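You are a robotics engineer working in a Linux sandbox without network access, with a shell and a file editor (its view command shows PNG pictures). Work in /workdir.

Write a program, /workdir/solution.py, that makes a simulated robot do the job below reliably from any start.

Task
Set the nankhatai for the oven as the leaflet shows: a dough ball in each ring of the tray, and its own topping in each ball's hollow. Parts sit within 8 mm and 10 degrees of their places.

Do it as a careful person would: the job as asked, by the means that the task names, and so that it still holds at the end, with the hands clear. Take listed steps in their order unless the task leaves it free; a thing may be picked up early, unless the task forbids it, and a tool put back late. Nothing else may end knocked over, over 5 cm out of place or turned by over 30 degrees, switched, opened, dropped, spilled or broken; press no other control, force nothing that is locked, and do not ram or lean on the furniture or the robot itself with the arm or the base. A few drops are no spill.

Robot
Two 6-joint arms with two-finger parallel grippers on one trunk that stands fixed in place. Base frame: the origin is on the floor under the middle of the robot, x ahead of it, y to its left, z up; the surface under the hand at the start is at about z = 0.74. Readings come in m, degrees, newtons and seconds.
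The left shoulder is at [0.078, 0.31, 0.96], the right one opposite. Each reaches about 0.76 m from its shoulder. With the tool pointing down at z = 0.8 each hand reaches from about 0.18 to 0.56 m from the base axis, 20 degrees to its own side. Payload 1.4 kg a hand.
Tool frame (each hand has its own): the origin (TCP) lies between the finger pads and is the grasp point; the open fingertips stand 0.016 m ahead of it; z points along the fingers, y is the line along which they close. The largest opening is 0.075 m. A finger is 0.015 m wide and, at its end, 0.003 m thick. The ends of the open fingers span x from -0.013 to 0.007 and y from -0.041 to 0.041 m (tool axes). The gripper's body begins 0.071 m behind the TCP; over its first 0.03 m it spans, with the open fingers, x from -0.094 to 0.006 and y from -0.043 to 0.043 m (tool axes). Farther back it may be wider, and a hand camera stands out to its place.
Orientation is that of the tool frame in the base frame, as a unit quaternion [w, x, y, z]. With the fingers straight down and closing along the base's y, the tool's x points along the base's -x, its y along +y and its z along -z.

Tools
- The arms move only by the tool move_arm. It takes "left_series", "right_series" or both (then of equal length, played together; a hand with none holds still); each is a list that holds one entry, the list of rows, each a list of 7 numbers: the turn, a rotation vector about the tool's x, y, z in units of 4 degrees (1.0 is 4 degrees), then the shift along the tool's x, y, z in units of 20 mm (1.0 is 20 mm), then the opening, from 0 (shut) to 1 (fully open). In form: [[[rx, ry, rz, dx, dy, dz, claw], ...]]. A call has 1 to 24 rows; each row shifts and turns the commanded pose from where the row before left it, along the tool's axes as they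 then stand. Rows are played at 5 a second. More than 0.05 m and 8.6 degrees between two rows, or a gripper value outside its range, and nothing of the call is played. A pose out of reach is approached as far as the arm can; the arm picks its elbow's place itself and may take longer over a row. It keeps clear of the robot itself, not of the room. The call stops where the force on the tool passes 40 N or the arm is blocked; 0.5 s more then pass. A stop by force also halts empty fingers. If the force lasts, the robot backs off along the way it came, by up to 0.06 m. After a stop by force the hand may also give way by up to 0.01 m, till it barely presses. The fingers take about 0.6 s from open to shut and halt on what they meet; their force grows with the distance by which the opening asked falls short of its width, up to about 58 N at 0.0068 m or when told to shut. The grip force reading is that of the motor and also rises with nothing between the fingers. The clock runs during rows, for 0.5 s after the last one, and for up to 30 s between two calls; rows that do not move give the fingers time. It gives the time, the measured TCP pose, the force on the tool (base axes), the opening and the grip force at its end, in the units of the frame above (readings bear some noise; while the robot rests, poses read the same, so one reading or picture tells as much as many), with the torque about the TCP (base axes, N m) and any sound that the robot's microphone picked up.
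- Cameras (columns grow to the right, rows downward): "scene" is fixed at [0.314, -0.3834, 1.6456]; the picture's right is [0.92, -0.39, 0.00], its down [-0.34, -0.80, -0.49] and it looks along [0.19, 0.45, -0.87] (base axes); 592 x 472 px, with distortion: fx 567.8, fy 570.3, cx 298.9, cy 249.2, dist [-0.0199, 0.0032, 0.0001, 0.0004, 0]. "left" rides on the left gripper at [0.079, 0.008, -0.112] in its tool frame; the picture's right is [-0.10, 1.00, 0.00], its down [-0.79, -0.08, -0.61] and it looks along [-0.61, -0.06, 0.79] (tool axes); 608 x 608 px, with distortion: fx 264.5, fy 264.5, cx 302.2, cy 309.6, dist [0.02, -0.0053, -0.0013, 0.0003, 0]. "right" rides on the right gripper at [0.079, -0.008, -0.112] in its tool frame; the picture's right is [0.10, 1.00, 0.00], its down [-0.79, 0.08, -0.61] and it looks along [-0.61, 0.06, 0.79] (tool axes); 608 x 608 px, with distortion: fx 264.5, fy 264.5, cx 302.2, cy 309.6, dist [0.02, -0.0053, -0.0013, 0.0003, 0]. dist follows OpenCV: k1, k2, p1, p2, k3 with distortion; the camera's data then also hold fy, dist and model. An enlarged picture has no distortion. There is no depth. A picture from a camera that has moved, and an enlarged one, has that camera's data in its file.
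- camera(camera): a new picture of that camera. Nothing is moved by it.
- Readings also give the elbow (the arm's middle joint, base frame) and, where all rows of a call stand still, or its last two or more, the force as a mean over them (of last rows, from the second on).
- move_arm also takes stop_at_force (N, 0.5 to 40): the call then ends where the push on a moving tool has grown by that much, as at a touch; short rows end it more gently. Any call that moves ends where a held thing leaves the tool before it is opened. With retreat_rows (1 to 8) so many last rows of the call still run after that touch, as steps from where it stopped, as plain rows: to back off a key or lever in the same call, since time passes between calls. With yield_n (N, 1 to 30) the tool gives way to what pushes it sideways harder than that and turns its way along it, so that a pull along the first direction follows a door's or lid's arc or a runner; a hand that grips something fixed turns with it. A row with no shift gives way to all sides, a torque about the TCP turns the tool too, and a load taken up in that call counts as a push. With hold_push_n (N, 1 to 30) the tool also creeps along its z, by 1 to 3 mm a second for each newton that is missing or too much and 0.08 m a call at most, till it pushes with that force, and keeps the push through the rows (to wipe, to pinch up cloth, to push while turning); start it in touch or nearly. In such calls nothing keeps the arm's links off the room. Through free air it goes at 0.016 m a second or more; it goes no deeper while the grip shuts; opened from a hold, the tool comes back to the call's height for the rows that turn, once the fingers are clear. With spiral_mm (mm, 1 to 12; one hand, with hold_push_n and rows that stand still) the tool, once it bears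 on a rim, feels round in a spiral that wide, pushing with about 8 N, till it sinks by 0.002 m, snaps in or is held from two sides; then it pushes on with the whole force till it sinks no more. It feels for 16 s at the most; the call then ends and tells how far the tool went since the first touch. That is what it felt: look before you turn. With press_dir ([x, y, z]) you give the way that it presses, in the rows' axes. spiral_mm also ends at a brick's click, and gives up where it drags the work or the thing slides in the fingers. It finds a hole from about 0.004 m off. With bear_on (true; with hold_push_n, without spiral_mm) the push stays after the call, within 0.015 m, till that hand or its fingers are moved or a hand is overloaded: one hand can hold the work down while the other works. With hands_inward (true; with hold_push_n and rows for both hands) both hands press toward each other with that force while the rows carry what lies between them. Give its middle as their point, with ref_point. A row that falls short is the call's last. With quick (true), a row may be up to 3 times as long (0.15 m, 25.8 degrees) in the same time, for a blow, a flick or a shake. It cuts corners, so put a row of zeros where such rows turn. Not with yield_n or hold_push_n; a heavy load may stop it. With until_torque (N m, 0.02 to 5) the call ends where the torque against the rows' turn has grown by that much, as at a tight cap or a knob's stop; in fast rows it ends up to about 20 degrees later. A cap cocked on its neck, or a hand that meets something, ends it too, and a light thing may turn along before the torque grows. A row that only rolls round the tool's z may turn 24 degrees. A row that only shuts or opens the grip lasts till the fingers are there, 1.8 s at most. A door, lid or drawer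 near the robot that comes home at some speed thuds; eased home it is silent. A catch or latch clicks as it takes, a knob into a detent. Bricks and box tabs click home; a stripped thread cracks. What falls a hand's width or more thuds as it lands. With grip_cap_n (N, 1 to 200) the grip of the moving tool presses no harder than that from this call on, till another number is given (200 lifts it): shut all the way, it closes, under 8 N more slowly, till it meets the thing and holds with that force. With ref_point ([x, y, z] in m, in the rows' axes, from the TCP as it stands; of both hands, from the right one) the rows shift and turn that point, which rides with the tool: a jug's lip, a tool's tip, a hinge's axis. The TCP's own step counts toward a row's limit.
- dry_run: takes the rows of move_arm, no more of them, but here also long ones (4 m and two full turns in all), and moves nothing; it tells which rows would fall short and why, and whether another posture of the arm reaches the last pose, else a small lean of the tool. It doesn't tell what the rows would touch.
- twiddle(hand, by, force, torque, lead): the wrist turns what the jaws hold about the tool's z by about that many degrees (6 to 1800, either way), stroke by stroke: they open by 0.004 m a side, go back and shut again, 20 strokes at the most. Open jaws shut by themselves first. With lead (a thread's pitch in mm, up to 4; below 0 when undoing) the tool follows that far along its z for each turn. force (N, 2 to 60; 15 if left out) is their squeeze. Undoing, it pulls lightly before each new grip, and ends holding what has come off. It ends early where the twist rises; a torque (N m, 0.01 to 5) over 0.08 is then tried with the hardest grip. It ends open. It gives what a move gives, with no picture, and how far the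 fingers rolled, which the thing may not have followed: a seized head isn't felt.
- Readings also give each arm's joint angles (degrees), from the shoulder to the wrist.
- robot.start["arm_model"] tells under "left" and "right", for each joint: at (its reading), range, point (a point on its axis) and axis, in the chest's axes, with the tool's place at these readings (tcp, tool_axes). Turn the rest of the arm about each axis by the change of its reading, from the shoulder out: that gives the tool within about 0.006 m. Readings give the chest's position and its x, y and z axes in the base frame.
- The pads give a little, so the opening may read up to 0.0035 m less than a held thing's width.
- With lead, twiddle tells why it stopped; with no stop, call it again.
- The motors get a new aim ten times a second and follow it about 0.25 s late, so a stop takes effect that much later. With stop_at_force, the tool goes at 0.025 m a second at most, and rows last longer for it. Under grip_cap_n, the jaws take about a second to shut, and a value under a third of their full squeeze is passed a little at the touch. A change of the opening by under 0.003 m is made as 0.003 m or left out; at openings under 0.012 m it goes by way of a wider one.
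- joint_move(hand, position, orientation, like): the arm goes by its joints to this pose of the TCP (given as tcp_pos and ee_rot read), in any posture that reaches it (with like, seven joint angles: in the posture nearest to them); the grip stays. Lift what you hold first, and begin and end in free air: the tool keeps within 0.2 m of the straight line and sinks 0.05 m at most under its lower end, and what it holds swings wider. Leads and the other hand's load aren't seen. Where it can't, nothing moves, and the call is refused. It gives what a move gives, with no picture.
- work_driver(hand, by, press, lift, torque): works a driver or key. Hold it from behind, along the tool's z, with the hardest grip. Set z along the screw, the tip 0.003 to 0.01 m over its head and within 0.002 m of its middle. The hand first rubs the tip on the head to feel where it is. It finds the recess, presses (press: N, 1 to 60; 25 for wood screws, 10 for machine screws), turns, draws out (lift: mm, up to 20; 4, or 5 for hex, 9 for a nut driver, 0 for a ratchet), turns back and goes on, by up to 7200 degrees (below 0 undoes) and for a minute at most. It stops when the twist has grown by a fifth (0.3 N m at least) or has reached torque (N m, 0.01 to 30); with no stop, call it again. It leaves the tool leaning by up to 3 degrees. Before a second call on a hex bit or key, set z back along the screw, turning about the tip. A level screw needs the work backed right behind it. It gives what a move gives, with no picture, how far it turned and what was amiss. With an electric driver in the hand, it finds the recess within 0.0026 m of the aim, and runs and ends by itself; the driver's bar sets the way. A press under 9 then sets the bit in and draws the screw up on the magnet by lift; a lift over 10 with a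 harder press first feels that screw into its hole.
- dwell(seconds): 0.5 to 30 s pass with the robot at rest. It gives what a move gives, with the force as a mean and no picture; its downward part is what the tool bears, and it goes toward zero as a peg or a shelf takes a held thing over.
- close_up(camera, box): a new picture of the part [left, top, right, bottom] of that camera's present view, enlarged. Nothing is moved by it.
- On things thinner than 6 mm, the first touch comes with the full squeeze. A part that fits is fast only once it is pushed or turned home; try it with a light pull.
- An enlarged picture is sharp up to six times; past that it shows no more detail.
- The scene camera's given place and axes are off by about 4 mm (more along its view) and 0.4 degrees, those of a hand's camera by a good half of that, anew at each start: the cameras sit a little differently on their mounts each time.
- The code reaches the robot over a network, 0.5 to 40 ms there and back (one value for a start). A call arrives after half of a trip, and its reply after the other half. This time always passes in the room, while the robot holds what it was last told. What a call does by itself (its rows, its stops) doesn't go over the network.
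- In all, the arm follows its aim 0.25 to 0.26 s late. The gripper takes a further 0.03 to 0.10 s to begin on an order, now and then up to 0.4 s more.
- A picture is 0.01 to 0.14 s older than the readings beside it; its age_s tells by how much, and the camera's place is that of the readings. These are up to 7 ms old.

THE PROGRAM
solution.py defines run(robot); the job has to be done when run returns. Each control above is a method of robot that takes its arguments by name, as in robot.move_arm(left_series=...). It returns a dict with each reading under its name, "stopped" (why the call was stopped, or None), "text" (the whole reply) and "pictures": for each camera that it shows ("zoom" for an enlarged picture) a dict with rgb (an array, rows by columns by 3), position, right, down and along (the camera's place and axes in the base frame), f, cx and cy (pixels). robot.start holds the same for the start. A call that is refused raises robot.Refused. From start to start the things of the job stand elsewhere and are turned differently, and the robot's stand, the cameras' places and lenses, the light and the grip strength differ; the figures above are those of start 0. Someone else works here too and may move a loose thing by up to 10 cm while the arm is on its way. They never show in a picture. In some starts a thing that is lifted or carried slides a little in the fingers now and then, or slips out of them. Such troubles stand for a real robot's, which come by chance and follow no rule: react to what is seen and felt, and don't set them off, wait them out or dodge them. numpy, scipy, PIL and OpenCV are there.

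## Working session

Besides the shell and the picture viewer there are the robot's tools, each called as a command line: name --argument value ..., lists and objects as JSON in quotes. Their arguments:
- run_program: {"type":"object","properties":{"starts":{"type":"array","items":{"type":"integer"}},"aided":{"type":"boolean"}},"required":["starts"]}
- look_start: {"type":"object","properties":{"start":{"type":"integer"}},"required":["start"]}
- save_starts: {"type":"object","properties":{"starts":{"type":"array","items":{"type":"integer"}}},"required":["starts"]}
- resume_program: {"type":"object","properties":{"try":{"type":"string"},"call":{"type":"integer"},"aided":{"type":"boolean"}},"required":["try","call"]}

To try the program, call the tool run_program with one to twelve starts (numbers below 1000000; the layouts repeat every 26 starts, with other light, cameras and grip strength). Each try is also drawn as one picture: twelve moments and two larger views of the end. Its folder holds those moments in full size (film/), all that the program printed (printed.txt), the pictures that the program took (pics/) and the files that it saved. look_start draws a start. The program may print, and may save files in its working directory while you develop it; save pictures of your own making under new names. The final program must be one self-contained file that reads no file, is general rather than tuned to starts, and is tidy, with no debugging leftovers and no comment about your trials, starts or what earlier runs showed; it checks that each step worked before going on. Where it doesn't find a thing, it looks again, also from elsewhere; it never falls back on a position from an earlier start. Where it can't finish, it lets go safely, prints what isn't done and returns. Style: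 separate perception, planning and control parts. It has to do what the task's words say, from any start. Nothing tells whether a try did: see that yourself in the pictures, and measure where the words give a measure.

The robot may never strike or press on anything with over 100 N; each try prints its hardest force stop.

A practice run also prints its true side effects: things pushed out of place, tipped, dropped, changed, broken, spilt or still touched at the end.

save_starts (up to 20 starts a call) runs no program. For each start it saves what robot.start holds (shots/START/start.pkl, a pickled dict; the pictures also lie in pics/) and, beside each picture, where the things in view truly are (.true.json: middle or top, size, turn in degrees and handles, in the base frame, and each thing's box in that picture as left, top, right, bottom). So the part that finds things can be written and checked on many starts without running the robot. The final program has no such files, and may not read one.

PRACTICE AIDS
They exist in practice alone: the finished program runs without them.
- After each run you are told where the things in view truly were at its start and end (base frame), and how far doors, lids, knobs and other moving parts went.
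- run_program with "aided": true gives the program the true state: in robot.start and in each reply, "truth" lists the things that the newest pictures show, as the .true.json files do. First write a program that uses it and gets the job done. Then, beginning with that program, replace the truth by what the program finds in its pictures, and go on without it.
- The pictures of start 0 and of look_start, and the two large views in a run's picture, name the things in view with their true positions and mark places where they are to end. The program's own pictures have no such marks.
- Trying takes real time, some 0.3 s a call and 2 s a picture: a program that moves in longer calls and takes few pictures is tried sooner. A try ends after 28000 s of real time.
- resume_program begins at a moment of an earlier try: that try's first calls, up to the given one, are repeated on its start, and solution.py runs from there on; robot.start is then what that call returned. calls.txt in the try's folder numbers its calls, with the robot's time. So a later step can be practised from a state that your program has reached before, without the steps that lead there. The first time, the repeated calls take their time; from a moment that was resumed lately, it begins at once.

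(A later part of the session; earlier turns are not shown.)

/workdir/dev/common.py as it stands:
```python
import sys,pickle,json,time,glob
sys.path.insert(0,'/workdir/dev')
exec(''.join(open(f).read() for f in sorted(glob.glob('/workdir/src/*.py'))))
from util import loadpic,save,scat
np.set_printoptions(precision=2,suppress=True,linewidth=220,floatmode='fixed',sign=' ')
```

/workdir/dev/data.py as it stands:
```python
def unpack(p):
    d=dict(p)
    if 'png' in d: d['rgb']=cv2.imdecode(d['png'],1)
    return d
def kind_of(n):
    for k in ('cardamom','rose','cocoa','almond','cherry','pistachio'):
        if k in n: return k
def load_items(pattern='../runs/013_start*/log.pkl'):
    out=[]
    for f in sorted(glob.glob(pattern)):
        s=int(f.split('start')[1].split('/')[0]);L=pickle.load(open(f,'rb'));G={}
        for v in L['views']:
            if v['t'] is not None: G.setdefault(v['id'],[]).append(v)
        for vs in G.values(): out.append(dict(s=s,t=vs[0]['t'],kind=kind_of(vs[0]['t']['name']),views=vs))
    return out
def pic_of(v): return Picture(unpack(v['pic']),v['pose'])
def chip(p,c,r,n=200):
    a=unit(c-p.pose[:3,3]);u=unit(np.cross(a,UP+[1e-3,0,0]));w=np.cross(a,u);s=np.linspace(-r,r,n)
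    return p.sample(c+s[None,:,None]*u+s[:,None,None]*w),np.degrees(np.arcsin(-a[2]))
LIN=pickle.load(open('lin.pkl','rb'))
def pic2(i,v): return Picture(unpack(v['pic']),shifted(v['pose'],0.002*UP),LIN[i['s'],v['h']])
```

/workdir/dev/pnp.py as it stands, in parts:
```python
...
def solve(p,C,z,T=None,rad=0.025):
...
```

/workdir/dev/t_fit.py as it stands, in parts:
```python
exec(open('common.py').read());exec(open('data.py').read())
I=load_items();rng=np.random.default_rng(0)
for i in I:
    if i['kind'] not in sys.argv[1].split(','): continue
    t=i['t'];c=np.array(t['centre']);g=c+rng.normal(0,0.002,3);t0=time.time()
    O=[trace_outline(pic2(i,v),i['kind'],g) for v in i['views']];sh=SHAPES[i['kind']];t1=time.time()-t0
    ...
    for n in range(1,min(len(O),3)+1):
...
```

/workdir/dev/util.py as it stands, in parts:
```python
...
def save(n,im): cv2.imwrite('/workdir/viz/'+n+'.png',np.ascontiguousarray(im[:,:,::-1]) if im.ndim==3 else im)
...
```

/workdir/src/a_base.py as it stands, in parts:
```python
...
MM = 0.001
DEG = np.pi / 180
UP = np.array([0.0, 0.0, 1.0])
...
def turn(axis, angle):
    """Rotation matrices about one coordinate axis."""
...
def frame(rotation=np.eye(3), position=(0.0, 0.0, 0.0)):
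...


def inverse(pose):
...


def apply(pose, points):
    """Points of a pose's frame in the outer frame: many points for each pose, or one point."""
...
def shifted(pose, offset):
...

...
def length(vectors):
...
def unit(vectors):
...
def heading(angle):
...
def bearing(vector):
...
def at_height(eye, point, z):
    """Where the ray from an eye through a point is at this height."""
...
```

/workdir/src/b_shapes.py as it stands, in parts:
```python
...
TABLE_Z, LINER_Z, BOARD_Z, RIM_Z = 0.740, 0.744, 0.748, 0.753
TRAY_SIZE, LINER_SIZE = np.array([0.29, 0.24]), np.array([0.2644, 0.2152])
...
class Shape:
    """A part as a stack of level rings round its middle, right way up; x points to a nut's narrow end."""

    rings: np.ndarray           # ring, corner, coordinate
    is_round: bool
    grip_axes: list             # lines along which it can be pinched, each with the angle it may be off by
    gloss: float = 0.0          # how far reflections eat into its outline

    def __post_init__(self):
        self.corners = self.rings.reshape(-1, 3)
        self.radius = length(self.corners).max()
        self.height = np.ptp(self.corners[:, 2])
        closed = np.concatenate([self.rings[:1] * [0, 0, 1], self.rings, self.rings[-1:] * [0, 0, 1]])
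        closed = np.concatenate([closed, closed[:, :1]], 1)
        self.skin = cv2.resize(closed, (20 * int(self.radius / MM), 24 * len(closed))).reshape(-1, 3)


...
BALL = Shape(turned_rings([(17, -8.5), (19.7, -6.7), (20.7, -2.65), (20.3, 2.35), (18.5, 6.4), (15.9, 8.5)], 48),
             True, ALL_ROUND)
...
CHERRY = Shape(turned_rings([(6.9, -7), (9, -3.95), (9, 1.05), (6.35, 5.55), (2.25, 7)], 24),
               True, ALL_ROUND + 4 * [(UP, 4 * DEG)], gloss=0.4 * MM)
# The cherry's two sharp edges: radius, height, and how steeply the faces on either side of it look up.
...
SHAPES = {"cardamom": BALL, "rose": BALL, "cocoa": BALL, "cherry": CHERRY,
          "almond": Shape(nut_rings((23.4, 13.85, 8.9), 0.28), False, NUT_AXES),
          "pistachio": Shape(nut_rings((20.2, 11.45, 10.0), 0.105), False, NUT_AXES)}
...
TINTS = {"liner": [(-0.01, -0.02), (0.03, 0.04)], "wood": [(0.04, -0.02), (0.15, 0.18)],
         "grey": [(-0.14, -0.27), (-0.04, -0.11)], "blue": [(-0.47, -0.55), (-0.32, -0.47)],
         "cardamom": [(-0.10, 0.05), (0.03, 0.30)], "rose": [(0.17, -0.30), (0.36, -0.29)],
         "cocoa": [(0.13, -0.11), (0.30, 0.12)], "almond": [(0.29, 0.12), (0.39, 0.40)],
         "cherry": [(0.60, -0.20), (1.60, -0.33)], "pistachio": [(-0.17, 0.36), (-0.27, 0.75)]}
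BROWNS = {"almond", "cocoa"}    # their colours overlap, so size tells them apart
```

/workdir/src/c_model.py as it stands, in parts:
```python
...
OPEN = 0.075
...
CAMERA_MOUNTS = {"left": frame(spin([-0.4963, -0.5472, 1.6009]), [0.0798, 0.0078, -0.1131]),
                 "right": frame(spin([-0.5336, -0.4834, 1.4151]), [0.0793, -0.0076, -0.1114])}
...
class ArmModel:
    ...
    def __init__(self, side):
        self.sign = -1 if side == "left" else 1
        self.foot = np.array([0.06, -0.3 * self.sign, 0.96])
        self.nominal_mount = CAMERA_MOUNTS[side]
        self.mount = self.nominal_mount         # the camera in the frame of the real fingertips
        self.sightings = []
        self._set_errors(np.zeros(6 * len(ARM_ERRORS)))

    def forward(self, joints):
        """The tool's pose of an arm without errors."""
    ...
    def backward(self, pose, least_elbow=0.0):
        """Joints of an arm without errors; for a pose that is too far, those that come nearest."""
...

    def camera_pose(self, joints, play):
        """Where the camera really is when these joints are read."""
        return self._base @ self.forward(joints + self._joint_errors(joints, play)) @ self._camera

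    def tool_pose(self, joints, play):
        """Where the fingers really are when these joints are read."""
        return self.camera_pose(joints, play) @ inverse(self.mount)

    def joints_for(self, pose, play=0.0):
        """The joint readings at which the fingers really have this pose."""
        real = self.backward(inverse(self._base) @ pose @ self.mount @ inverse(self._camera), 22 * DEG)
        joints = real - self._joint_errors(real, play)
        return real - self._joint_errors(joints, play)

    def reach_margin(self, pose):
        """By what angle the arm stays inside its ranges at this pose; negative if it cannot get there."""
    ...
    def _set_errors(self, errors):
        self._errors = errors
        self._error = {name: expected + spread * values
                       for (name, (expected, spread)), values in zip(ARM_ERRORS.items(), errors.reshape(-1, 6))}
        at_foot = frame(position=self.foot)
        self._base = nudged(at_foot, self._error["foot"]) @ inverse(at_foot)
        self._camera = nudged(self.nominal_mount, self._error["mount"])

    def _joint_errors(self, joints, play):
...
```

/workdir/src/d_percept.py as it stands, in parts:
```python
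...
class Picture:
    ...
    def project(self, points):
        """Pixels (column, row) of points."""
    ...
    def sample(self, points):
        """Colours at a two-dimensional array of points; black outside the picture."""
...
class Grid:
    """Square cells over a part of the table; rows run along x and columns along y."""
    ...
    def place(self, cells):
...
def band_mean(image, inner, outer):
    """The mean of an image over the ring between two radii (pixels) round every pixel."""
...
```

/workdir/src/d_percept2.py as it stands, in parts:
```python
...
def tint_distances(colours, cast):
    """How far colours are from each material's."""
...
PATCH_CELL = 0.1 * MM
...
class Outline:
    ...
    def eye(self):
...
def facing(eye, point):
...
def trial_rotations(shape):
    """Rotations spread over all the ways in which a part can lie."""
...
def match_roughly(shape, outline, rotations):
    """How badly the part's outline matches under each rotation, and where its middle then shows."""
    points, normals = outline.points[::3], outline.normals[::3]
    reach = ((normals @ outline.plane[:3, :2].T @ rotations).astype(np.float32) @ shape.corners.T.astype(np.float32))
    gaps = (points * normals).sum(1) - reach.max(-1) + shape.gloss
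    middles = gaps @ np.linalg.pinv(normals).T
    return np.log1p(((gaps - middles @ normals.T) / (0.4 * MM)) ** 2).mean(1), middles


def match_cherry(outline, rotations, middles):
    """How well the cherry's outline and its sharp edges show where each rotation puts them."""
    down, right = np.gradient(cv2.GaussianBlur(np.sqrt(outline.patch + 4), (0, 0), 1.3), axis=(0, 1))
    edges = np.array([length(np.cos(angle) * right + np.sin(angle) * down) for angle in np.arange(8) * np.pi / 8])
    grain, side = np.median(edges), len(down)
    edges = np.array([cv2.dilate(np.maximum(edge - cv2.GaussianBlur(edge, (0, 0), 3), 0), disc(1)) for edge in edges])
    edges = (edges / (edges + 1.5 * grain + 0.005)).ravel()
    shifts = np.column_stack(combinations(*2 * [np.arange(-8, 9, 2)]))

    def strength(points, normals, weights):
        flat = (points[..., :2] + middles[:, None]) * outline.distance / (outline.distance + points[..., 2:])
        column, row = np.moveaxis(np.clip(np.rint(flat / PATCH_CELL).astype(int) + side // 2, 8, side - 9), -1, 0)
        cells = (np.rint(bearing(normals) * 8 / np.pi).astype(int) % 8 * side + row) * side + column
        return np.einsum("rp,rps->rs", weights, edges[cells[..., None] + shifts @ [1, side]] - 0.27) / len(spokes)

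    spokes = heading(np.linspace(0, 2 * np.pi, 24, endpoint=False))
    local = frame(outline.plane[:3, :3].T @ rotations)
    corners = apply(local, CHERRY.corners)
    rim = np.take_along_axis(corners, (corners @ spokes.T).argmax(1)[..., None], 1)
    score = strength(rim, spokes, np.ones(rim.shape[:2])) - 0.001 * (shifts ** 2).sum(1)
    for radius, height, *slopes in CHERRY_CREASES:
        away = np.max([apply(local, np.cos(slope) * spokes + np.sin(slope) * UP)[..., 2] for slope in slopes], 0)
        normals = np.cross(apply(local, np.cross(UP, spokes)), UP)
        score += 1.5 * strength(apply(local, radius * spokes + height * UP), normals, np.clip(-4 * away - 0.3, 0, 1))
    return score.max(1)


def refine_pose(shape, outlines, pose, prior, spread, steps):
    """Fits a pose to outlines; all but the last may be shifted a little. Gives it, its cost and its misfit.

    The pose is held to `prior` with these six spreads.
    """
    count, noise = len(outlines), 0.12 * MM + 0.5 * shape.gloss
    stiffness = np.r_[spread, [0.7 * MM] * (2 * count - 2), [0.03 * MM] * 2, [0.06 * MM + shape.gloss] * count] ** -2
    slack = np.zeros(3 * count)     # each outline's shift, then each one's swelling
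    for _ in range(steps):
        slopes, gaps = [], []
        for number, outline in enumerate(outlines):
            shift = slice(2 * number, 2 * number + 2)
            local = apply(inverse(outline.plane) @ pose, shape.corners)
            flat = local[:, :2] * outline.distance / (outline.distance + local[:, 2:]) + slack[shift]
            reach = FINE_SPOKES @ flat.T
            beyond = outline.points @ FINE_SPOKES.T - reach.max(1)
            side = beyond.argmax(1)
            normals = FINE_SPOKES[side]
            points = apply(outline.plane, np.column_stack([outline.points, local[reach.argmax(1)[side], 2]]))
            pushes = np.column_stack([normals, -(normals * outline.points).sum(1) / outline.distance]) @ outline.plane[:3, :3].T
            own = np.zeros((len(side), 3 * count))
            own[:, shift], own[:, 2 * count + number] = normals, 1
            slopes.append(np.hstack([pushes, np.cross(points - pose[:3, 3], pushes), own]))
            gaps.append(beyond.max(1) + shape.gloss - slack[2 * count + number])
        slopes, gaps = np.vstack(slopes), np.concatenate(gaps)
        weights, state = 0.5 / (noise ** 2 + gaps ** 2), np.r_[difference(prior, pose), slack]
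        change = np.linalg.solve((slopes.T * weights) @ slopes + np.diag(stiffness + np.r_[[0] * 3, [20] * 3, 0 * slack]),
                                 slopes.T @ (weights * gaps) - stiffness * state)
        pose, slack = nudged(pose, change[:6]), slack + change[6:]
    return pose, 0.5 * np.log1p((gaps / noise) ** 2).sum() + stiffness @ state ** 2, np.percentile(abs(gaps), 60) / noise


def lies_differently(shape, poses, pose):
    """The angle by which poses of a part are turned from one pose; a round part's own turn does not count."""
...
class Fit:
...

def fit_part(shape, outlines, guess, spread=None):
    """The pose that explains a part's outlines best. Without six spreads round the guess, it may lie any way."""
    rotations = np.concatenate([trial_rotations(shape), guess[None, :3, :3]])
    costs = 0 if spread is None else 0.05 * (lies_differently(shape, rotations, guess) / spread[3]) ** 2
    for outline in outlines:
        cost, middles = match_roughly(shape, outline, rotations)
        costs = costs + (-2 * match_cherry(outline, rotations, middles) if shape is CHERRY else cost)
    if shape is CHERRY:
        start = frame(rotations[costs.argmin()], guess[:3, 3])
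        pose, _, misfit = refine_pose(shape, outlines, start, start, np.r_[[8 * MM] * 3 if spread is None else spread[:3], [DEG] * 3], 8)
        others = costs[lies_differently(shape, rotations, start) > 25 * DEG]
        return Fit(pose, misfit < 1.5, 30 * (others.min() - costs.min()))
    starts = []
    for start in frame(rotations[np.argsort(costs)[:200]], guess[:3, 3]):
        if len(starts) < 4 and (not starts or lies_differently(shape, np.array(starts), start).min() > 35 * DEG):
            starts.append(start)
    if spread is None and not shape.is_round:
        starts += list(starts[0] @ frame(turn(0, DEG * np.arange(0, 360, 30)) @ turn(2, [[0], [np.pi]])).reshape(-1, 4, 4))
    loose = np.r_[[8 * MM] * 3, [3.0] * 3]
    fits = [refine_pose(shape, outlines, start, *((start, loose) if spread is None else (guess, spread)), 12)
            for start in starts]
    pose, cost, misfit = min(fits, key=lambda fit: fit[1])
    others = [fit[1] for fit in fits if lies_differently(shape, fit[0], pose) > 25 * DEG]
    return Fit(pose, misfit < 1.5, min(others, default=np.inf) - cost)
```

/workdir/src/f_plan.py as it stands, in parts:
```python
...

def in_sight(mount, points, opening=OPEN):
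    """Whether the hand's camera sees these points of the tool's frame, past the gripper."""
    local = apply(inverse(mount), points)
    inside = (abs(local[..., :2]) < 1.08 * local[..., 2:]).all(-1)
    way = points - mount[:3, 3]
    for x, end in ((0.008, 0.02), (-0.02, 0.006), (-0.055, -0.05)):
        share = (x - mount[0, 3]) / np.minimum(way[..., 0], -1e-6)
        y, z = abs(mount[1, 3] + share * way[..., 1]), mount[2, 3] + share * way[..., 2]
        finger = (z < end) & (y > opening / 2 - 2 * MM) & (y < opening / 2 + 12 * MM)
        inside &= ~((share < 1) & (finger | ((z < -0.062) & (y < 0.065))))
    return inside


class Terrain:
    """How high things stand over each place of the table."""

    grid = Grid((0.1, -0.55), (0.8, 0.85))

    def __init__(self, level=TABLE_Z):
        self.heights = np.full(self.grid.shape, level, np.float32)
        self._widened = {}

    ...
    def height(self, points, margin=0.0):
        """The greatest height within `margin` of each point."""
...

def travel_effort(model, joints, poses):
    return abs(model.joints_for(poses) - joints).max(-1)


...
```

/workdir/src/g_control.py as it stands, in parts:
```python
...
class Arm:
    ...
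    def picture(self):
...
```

```bash
cd /workdir && python - <<'E'
s=open('src/d_percept2.py').read()
s=s.replace("reach.max(-1) + shape.gloss","reach.max(-1)")
s=s.replace('''def match_cherry(outline, rotations, middles):
    """How well the cherry's outline and its sharp edges show where each rotation puts them."""
''','''def match_cherry(outline, rotations):
    """How well a cherry's rim and sharp edges show under each rotation, and where its middle then shows.

    Reflections hide its colour near the rim, so the traced outline only tells where to search.
    """
    middles = match_roughly(CHERRY, outline, rotations)[1]
''')
s=s.replace("    return score.max(1)\n","    return score.max(1), middles + PATCH_CELL * shifts[score.argmax(1)]\n")
s=s.replace("0.12 * MM + 0.5 * shape.gloss","0.12 * MM").replace("[0.06 * MM + shape.gloss]","[0.06 * MM]").replace("beyond.max(1) + shape.gloss -","beyond.max(1) -")
a=s.index("def fit_part")
s=s[:a]+'''def fit_cherry(outlines, rotations, costs, guess, spread):
    scores, middles = map(np.array, zip(*(match_cherry(outline, rotations) for outline in outlines)))
    costs = costs - 2 * scores.sum(0)
    best = costs.argmin()
    stiffness, pull = np.diag(spread[:3] ** -2), guess[:3, 3] * spread[:3] ** -2
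    for outline, middle in zip(outlines, middles[:, best]):
        point = apply(outline.plane, np.r_[middle, 0])
        along = unit(point - outline.eye)
        across = (np.eye(3) - np.outer(along, along)) / (0.1 * MM if outline is outlines[-1] else 0.7 * MM) ** 2
        stiffness, pull = stiffness + across, pull + across @ point
    pose = frame(rotations[best], np.linalg.solve(stiffness, pull))
    others = costs[lies_differently(CHERRY, rotations, pose) > 25 * DEG]
    return Fit(pose, scores[:, best].mean() > 0.15, 30 * (others.min() - costs[best]))


def fit_part(shape, outlines, guess, spread=None):
    """The pose that explains a part's outlines best. Without six spreads round the guess, it may lie any way."""
    free = spread is None
    spread = np.r_[[8 * MM] * 3, [10.0] * 3] if free else spread
    rotations = np.concatenate([trial_rotations(shape), guess[None, :3, :3]])
    costs = 0.05 * (lies_differently(shape, rotations, guess) / spread[3]) ** 2
    if shape is CHERRY:
        return fit_cherry(outlines, rotations, costs, guess, spread)
    costs = costs + sum(match_roughly(shape, outline, rotations)[0] for outline in outlines)
    starts = []
    for start in frame(rotations[np.argsort(costs)[:200]], guess[:3, 3]):
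        if len(starts) < 4 and (not starts or lies_differently(shape, np.array(starts), start).min() > 35 * DEG):
            starts.append(start)
    if free and not shape.is_round:
        starts += list(starts[0] @ frame(turn(0, DEG * np.arange(0, 360, 30)) @ turn(2, [[0], [np.pi]])).reshape(-1, 4, 4))
    fits = [refine_pose(shape, outlines, start, start if free else guess, spread, 12) for start in starts + [guess]]
    pose, cost, misfit = min(fits, key=lambda fit: fit[1])
    others = [fit[1] for fit in fits if lies_differently(shape, fit[0], pose) > 25 * DEG]
    return Fit(pose, misfit < 1.5, min(others, default=np.inf) - cost)
'''
open('src/d_percept2.py','w').write(s)
s=open('src/b_shapes.py').read()
s=s.replace("    gloss: float = 0.0          # how far reflections eat into its outline\n","").replace(", gloss=0.4 * MM","")
open('src/b_shapes.py','w').write(s)

# move in_sight and Terrain out of the planning part
s=open('src/f_plan.py').read()
a=s.index("def in_sight");b=s.index("class Terrain");c=s.index("def travel_effort")
sight,terrain=s[a:b],s[b:c]
open('src/f_plan.py','w').write(s[:a]+s[c:])
open('/tmp/sight.txt','w').write(sight);open('/tmp/terrain.txt','w').write(terrain)

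s=open('src/c_model.py').read()
s=s.replace('''        self.nominal_mount = CAMERA_MOUNTS[side]
        self.mount = self.nominal_mount         # the camera in the frame of the real fingertips
''','''        self.nominal_mount = CAMERA_MOUNTS[side]
''')
a=s.index("    def camera_pose");b=s.index("        joints = real - self._joint_errors")
s=s[:a]+'''    def tool_pose(self, joints, play):
        """Where the fingers really are when these joints are read."""
        return self._base @ self.forward(joints + self._joint_errors(joints, play))

    def camera_pose(self, joints, play):
        return self.tool_pose(joints, play) @ self.mount

    def joints_for(self, pose, play=0.0):
        """The joint readings at which the fingers really have this pose."""
        real = self.backward(inverse(self._base) @ pose, 22 * DEG)
'''+s[b:]
s=s.replace("self._camera = nudged","self.mount = nudged")
open('src/c_model.py','w').write(s)
E
cat > src/d_percept3.py <<E


# ---- What lies where on the table ---------------------------------------------------

TABLE = Grid((0.1, -0.55), (0.8, 0.85))
MATERIALS = list(TINTS)


$(cat /tmp/sight.txt)


class TableView:
    """What material a hand's camera sees at the places of the table that it sees well."""

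    def __init__(self, picture, mount, opening):
        self.picture, self.eye = picture, picture.eye
        colours = cv2.GaussianBlur(picture.rgb, (0, 0), 0.7)
        self.labels = np.argmin(list(tint_distances(colours, picture.cast).values()), 0).astype(np.uint8)
        self.light = colours.sum(-1)
        self._tool, self._mount, self._opening = picture.pose @ inverse(mount), mount, opening
        reach = min(1.45 * (self.eye[2] - TABLE_Z), 0.36)
        (top, bottom), (left, right) = TABLE.cells(self.eye + reach * np.array([[-1], [1]]))
        self.window = np.s_[top:bottom, left:right]
        self.grid = Grid(TABLE.place((top, left)), TABLE.place((bottom - 0.5, right - 0.5)))

    def shows(self, points):
        way = self.eye - points
        return (in_sight(self._mount, apply(inverse(self._tool), points), self._opening)
                & (unit(way)[..., 2] > 0.57) & (length(way) < 0.45))

    def level(self, z):
        """The materials (-1 where none is seen) and the brightness of the window's cells at one height."""
        points = self.grid.points(z)
        pixels = self.picture.project(points).astype(np.float32)
        labels, light = (cv2.remap(image, pixels, None, cv2.INTER_NEAREST) for image in (self.labels, self.light))
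        return np.where(self.shows(points) & (light > 0), labels.astype(int), -1), light

    def share(self, kind, centre):
        """The share of a part's disc that has its colour if it lies there; None if that is out of sight."""
        spokes = SHAPES[kind].height * heading(np.linspace(0, 2 * np.pi, 12, endpoint=False))
        points = apply(facing(self.eye, centre), np.vstack([spokes * size for size in (0.15, 0.35, 0.55)]))
        if not self.shows(centre + 2 * (points - centre)).all():
            return None
        pixels = self.picture.project(points)[None].astype(np.float32)
        return is_material(cv2.remap(self.labels, pixels, None, cv2.INTER_NEAREST), kind).mean()


def is_material(labels, *names):
    names = set(names) | (BROWNS if BROWNS & set(names) else set())
    return np.isin(labels, [MATERIALS.index(name) for name in names])


def morph(mask, operation, radius):
    """Opens, closes, widens or narrows a mask of the table's cells by a radius."""
    def widen(cells):
        return cv2.distanceTransform((~cells).astype(np.uint8), cv2.DIST_L2, 5) <= radius / TABLE.cell

    def narrow(cells):
        return ~widen(~cells)

    for step in {"widen": [widen], "narrow": [narrow], "open": [narrow, widen], "close": [widen, narrow]}[operation]:
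        mask = step(mask)
    return mask


def inside_plate(pose, size, points):
    """How far points lie inside the outline of a level plate with rounded corners."""
    local = abs(apply(inverse(pose), points)[..., :2]) - np.asarray(size) / 2 + 10 * MM
    return 10 * MM - length(np.maximum(local, 0)) - np.minimum(local.max(-1), 0)


def spot_parts(view, tray):
    """Candidates for parts in one view, as (score, kind, a point on the ray to it)."""
    labels, _ = view.level(RIM_Z)
    points, seen = view.grid.points(RIM_Z), labels >= 0
    on_liner = view.eye + (points - view.eye) * (LINER_Z - view.eye[2]) / (RIM_Z - view.eye[2])
    border = abs(inside_plate(tray, LINER_SIZE, on_liner) - 3 * MM) < 5 * MM
    found = []
    for kind, shape in SHAPES.items():
        alike = is_material(labels, kind)
        if kind == "cherry":    # glare on its flat side looks pink
            alike |= is_material(labels, "rose") & morph(morph(alike, "open", MM), "close", 8 * MM)
        inner, outer = (15, 27) if shape is BALL else (6.5, 15) if shape is CHERRY else (4.5, 17)
        if kind == "almond":    # the liner's border has its colour
            alike &= ~border | morph(alike, "open", 5 * MM)
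        score = cv2.GaussianBlur(band_mean(alike, 0, inner) - 1.5 * band_mean(alike, outer, outer + 5), (0, 0), inner / 2)
        peaks = (score > 0.4) & (score == cv2.dilate(score, np.ones(2 * [int(2 * inner) + 9], np.uint8)))
        for cell in np.argwhere(peaks & morph(seen, "narrow", shape.radius)):
            near = alike & (length(points - points[tuple(cell)]) < shape.radius + 3 * MM)
            if near.any():
                found.append((float(score[tuple(cell)]), kind, points[near].mean(0)))
    return sorted(found, key=lambda candidate: -candidate[0])


def map_table(views, tray):
    """The boards, as (pose, size), and a mask of the cells that something else stands on."""
    votes = {name: np.zeros(TABLE.shape, np.float32) for name in ("seen", "white", "blue", "other")}
    for view in views:
        (low, low_light), (high, high_light) = view.level(TABLE_Z), view.level(BOARD_Z)
        bright = np.minimum(2 * low_light, high_light) > 0.75 * np.median(low_light[is_material(low, "wood", "liner")])
        weight = ((low >= 0) & (high >= 0)) / length(view.grid.points(TABLE_Z) - view.eye) ** 4
        for name, mask in (("seen", True), ("white", is_material(low, "grey") & is_material(high, "grey") & bright),
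                           ("blue", is_material(low, "blue") & is_material(high, "blue")),
                           ("other", is_material(low, "grey", "rose", "cherry", "cocoa"))):
            votes[name][view.window] += weight * mask
    points = TABLE.points(TABLE_Z)
    free = inside_plate(tray, TRAY_SIZE, points) < -2 * MM
    boards = []
    for colour in ("white", "blue"):
        mask = morph((votes[colour] > 0.5 * votes["seen"]) & free, "open", 2 * MM)
        solid = np.zeros(TABLE.shape, np.uint8)
        cv2.drawContours(solid, cv2.findContours(mask.astype(np.uint8), cv2.RETR_EXTERNAL, cv2.CHAIN_APPROX_NONE)[0], -1, 1, -1)
        count, labels, stats, _ = cv2.connectedComponentsWithStats(morph(solid > 0, "open", 25 * MM).astype(np.uint8))
        near = [n for n in range(1, count) if points[labels == n][:, 0].mean() < tray[0, 3] + 0.1]
        if near:
            cells = np.argwhere(labels == max(near, key=lambda n: stats[n, cv2.CC_STAT_AREA]))
            centre, size, angle = cv2.minAreaRect(cells.astype(np.float32))
            boards.append((frame(turn(2, angle * DEG), [*TABLE.place(centre), BOARD_Z]), TABLE.cell * np.array(size) + MM))
            free &= inside_plate(*boards[-1], points) < -3 * MM
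    other = morph((votes["other"] > 0.6 * votes["seen"]) & free, "close", 2 * MM)
    return boards, morph(other, "open", 24 * MM)
E
cat > dev/t_over.py <<'E'
exec(open('common.py').read());exec(open('data.py').read())
ims=[]
for f in sorted(glob.glob('../runs/013_start*/log.pkl')):
    s=int(f.split('start')[1].split('/')[0]);L=pickle.load(open(f,'rb'));tray=shifted(L['tray'],(LINER_Z-L['tray'][2,3])*UP);V=[];T=[];t0=time.time()
    for o in L['over']:
        V.append(TableView(pic2(dict(s=s),o),L['cal'][o['h']]['mount'],OPEN))
        for t in o['truth']:
            if 'tray' not in t['name'] and not any(length(np.array(u['centre'])-t['centre'])<0.004 for u in T): T.append(t)
    t1=time.time();boards,other=map_table(V,tray);t2=time.time()
    im=np.zeros(TABLE.shape+(3,),np.float32);w=np.zeros(TABLE.shape)+1e-9
    for v in V:
        P=v.grid.points(BOARD_Z);k=v.shows(P)/length(P-v.eye)**8;im[v.window]+=v.picture.sample(P)*k[...,None];w[v.window]+=k
    im=(im/w[...,None]).astype(np.uint8).copy();P=TABLE.points(TABLE_Z)
    for b in boards+[(tray,TRAY_SIZE)]: im[abs(inside_plate(*b,P))<0.0006]=(0,255,255)
    im[other&~morph(other,'narrow',2*MM)]=(255,0,255);hit={};false=[]
    for v in V:
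        for sc,k,p in spot_parts(v,tray):
            c=TABLE.cells(p);cv2.circle(im,(int(c[1]),int(c[0])),24 if SHAPES[k] is BALL else 13,(255,255,255),1)
            m=[(length(at_height(v.eye,p,t['centre'][2])-t['centre']),n) for n,t in enumerate(T) if kind_of(t['name'])==k];d,n=min(m,default=(1,0))
            if d<0.012: hit.setdefault(n,[]).append((sc,d))
            elif not other[c]: false.append(f'{k[:4]}{p[:2]}{sc:.2f}')
    print(s,[(np.round(b[1]*1000,1).tolist(),round(bearing(b[0][:3,0])/DEG)) for b in boards],'t %.1f %.1f %.1f'%(t1-t0,t2-t1,time.time()-t2),len(T),'missed',[(t['name'],t['centre']) for n,t in enumerate(T) if n not in hit],'minscore %.2f maxerr %.1f'%(min(max(h)[0] for h in hit.values()),1000*max(d for h in hit.values() for _,d in h)));print('   false',false)
    ims.append(cv2.resize(im[150:,:][::-1,::-1],None,fx=0.66,fy=0.66,interpolation=cv2.INTER_AREA))
save('a',np.vstack([np.hstack(ims[k:k+2]) for k in range(0,8,2)]))
E
cd dev; export OMP_NUM_THREADS=1 OPENBLAS_NUM_THREADS=1; python t_over.py; python t_fit.py cherry | cut -c1-20,45-
```

```text
11 [([192.1, 192.6], 89), ([228.2, 228.3], 90)] t 0.7 2.3 4.7 15 missed [('cocoa dough ball', [0.633, 0.556, 0.756])] minscore 0.67 maxerr 4.0
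   false ['coco[ 0.52  0.41]0.71', 'almo[ 0.63  0.56]0.56', 'almo[ 0.65  0.51]0.44', 'coco[ 0.52  0.40]0.71', 'coco[ 0.52  0.41]0.71', 'almo[ 0.53  0.42]0.40', 'pist[ 0.56 -0.06]0.89', 'pist[ 0.46 -0.19]0.87', 'almo[ 0.58 -0.32]0.68', 'almo[ 0.57  0.01]0.42', 'pist[ 0.46 -0.19]0.91', 'pist[ 0.56 -0.06]0.89', 'pist[ 0.46 -0.19]0.86', 'almo[ 0.58 -0.32]0.69', 'almo[ 0.61 -0.39]0.58']
17 [([192.4, 193.1], 86), ([212.0, 228.0], 0)] t 0.4 2.0 4.6 15 missed [('cocoa dough ball', [0.631, 0.482, 0.756])] minscore 0.67 maxerr 4.9
   false ['coco[ 0.53  0.33]0.71', 'almo[ 0.44  0.41]0.40', 'coco[ 0.53  0.33]0.71', 'almo[ 0.46  0.41]0.42', 'almo[ 0.44  0.41]0.40', 'coco[ 0.53  0.33]0.71', 'almo[ 0.74  0.25]0.56', 'pist[ 0.61 -0.16]0.89', 'pist[ 0.51 -0.14]0.89', 'almo[ 0.58 -0.37]0.70', 'pist[ 0.61 -0.16]0.93', 'pist[ 0.51 -0.13]0.86', 'pist[ 0.51 -0.13]0.91', 'almo[ 0.58 -0.37]0.69', 'almo[ 0.62 -0.30]0.48']
19 [([192.0, 192.0], 90), ([229.0, 226.0], 0)] t 0.5 2.3 4.3 15 missed [('cocoa dough ball', [0.648, 0.432, 0.756]), ('cocoa dough ball', [0.416, 0.369, 0.755])] minscore 0.70 maxerr 2.0
   false ['coco[ 0.50  0.26]0.71', 'almo[ 0.65  0.42]0.52', 'almo[ 0.64  0.44]0.51', 'almo[ 0.41  0.37]0.49', 'almo[ 0.51  0.26]0.41', 'almo[ 0.41  0.36]0.79', 'coco[ 0.50  0.26]0.71', 'almo[ 0.66  0.45]0.49', 'pist[ 0.61 -0.10]0.93', 'almo[ 0.64  0.20]0.72', 'almo[ 0.50  0.26]0.64', 'almo[ 0.50  0.28]0.63', 'coco[ 0.50  0.27]0.61', 'almo[ 0.41  0.26]0.50', 'pist[ 0.56 -0.31]0.92', 'almo[ 0.60 -0.37]0.81', 'almo[ 0.58 -0.42]0.69', 'pist[ 0.56 -0.31]0.92', 'pist[ 0.60 -0.10]0.95', 'pist[ 0.56 -0.31]0.92', 'almo[ 0.60 -0.37]0.80', 'almo[ 0.65 -0.33]0.78', 'almo[ 0.62 -0.34]0.71', 'almo[ 0.58 -0.41]0.64', 'almo[ 0.59 -0.40]0.54', 'almo[ 0.60 -0.44]0.40']
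2 [([191.7, 192.8], 89), ([228.4, 228.4], 87)] t 0.4 1.7 4.2 15 missed [('cardamom dough ball', [0.636, 0.237, 0.756])] minscore 0.69 maxerr 3.4
   false ['almo[ 0.54  0.17]0.72', 'coco[ 0.53  0.27]0.71', 'almo[ 0.53  0.28]0.40', 'almo[ 0.43  0.16]0.76', 'coco[ 0.53  0.27]0.71', 'almo[ 0.53  0.28]0.41', 'coco[ 0.53  0.27]0.71', 'almo[ 0.53  0.26]0.40', 'almo[ 0.44  0.34]0.40', 'pist[ 0.53 -0.34]0.88', 'pist[ 0.56 -0.28]0.87', 'pist[ 0.56 -0.28]0.87', 'pist[ 0.54 -0.34]0.89', 'pist[ 0.57 -0.28]0.87', 'almo[ 0.58 -0.47]0.67']
21 [([192.9, 193.2], 89), ([228.0, 229.0], 90)] t 0.5 2.0 4.8 18 missed [] minscore 0.70 maxerr 4.4
   false ['almo[ 0.42  0.33]0.44', 'almo[ 0.42  0.35]0.43', 'almo[ 0.54  0.29]0.41', 'almo[ 0.53  0.30]0.40', 'almo[ 0.62  0.45]0.40', 'almo[ 0.60  0.44]0.40', 'almo[ 0.42  0.33]0.40', 'almo[ 0.42  0.33]0.47', 'almo[ 0.42  0.36]0.46', 'almo[ 0.54  0.31]0.40', 'almo[ 0.58 -0.42]0.67', 'almo[ 0.50 -0.10]0.44', 'almo[ 0.62 -0.34]0.54', 'almo[ 0.58 -0.42]0.65']
23 [([194.0, 191.5], 7), ([229.3, 229.1], 2)] t 0.5 1.8 4.1 15 missed [] minscore 0.69 maxerr 3.2
   false ['almo[ 0.66  0.36]0.80', 'coco[ 0.54  0.46]0.71', 'almo[ 0.42  0.48]0.42', 'almo[ 0.42  0.49]0.41', 'coco[ 0.54  0.46]0.71', 'coco[ 0.54  0.46]0.69', 'almo[ 0.74  0.26]0.53', 'pist[ 0.61 -0.06]0.94', 'pist[ 0.45 -0.08]0.91', 'almo[ 0.65 -0.18]0.81', 'cher[ 0.68 -0.17]0.69', 'pist[ 0.61 -0.06]0.90', 'pist[ 0.45 -0.08]0.88', 'almo[ 0.66 -0.18]0.86', 'cher[ 0.68 -0.18]0.86', 'almo[ 0.68 -0.21]0.78', 'almo[ 0.66 -0.18]0.76', 'almo[ 0.58 -0.27]0.70', 'almo[ 0.61 -0.34]0.53']
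24 [([192.0, 192.0], 90), ([227.4, 227.9], 86)] t 0.4 2.0 4.3 15 missed [('cocoa dough ball', [0.65, 0.539, 0.756])] minscore 0.68 maxerr 2.0
   false ['coco[ 0.52  0.41]0.71', 'almo[ 0.45  0.47]0.40', 'coco[ 0.52  0.41]0.71', 'almo[ 0.47  0.49]0.41', 'almo[ 0.46  0.47]0.40', 'almo[ 0.51  0.40]0.68', 'pist[ 0.50 -0.20]0.96', 'pist[ 0.40 -0.09]0.87', 'almo[ 0.66 -0.23]0.85', 'almo[ 0.41  0.03]0.73', 'cher[ 0.68 -0.22]0.73', 'cher[ 0.64 -0.24]0.72', 'almo[ 0.64 -0.26]0.59', 'cher[ 0.61 -0.26]0.59', 'pist[ 0.50 -0.20]0.93', 'pist[ 0.40 -0.08]0.92', 'pist[ 0.50 -0.20]0.92', 'cher[ 0.64 -0.24]0.86', 'cher[ 0.60 -0.29]0.85', 'cher[ 0.68 -0.23]0.84', 'cher[ 0.62 -0.25]0.81', 'almo[ 0.66 -0.22]0.77', 'almo[ 0.61 -0.27]0.77', 'almo[ 0.63 -0.24]0.72', 'almo[ 0.59 -0.32]0.66', 'almo[ 0.62 -0.30]0.65', 'cher[ 0.64 -0.29]0.64', 'almo[ 0.59 -0.30]0.52', 'cher[ 0.59 -0.31]0.50', 'almo[ 0.64 -0.27]0.44']
7 [([191.9, 192.0], 4), ([229.0, 229.2], 87)] t 0.4 1.6 4.6 15 missed [] minscore 0.67 maxerr 2.3
   false ['almo[ 0.42  0.18]0.77', 'coco[ 0.52  0.26]0.69', 'almo[ 0.53  0.26]0.44', 'almo[ 0.64  0.44]0.42', 'almo[ 0.62  0.44]0.41', 'almo[ 0.50  0.33]0.40', 'almo[ 0.51  0.26]0.40', 'coco[ 0.52  0.26]0.70', 'almo[ 0.62  0.19]0.69', 'almo[ 0.62  0.44]0.41', 'almo[ 0.64  0.44]0.40', 'almo[ 0.53  0.25]0.40', 'coco[ 0.52  0.26]0.71', 'pist[ 0.47 -0.10]0.93', 'pist[ 0.51 -0.22]0.85', 'cher[ 0.64 -0.34]0.84', 'cher[ 0.68 -0.33]0.82', 'almo[ 0.66 -0.33]0.78', 'cher[ 0.61 -0.36]0.78', 'almo[ 0.63 -0.35]0.57', 'pist[ 0.47 -0.11]0.95', 'pist[ 0.51 -0.22]0.89', 'pist[ 0.51 -0.22]0.88', 'almo[ 0.61 -0.37]0.81', 'cher[ 0.59 -0.42]0.74', 'cher[ 0.64 -0.40]0.72', 'almo[ 0.58 -0.42]0.67', 'almo[ 0.59 -0.40]0.59', 'cher[ 0.60 -0.39]0.57', 'almo[ 0.61 -0.44]0.54', 'cher[ 0.61 -0.36]0.50']
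11 cher t  0 .... |   0 dz 0.3 L 62 | dt   0 dz 0.3 L 89 0.5s
11 cher t180 .... |   0 dz-1.0 L 36 | dt  -4 dz-0.8 L 56 0.5s
11 cher t180 .... |   0 dz-0.2 L 41 | dt   0 dz 1.1 L 53 0.5s
17 cher t161 .... |  -2 dz-0.4 L 52 | dt  -2 dz-0.5 L 88 0.5s
17 cher t  0 .... |   0 dz-0.5 L 51 | dt   0 dz 0.1 L 71 0.5s
17 cher t  0 .... |   0 dz-1.4 L 47 | dt   0 dz-0.6 L 62 0.5s
19 cher t  0 .... |   0 dz 0.3 L 54 | dt   0 dz 0.2 L 79 0.5s
19 cher t  0 .... |   0 dz-0.9 L 56 | dt   0 dz-0.7 L 81 0.5s
19 cher t  0 .... |   0 dz-0.2 L 15 | dt   0 dz 0.5 L 33 0.4s
 2 cher t161 .... |   3 dz 0.9 L 58 | dt   3 dz 0.4 L 82 0.4s
 2 cher t  0 .... |   0 dz-0.1 L 48 | dt   0 dz-0.4 L 73 0.4s
 2 cher t 90 .... |   0 dz 0.5 L  6 | dt   0 dz 1.1 L 16 0.4s
21 cher t  0 .... |   0 dz-0.1 L 48 | dt   0 dz-0.4 L 73 0.4s
21 cher t161 .... |   3 dz 0.1 L 20 | dt   3 dz 0.8 L 30 0.4s
21 cher t  0 .... |   0 dz-1.1 L 46 | dt   0 dz-1.2 L 71 0.4s
23 cher t  0 .... |   0 dz 1.2 L 45 | dt   0 dz 0.6 L 72 0.4s
23 cher t  0 .... |   0 dz 0.7 L 32 | dt   0 dz 0.9 L 37 0.4s
23 cher t  0 .... |   4 dz 0.5 L 42 | dt   0 dz 1.2 L 47 0.4s
24 cher t  0 .... |   0 dz-1.1 L 53 | dt   0 dz-0.1 L 77 0.4s
24 cher t  0 .... |   0 dz-0.4 L 43 | dt   0 dz-0.5 L 39 0.4s
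24 cher t180 .... |   0 dz 0.2 L 59 | dt   0 dz-0.1 L 81 0.5s
 7 cher t  0 .... |   0 dz 0.5 L 35 | dt   0 dz-0.5 L 61 0.5s
 7 cher t  0 .... |   0 dz-0.7 L 46 | dt   0 dz-0.4 L 86 0.5s
 7 cher t161 .... |   1 dz 0.4 L 29 | dt   1 dz-0.9 L 42 0.6s
```

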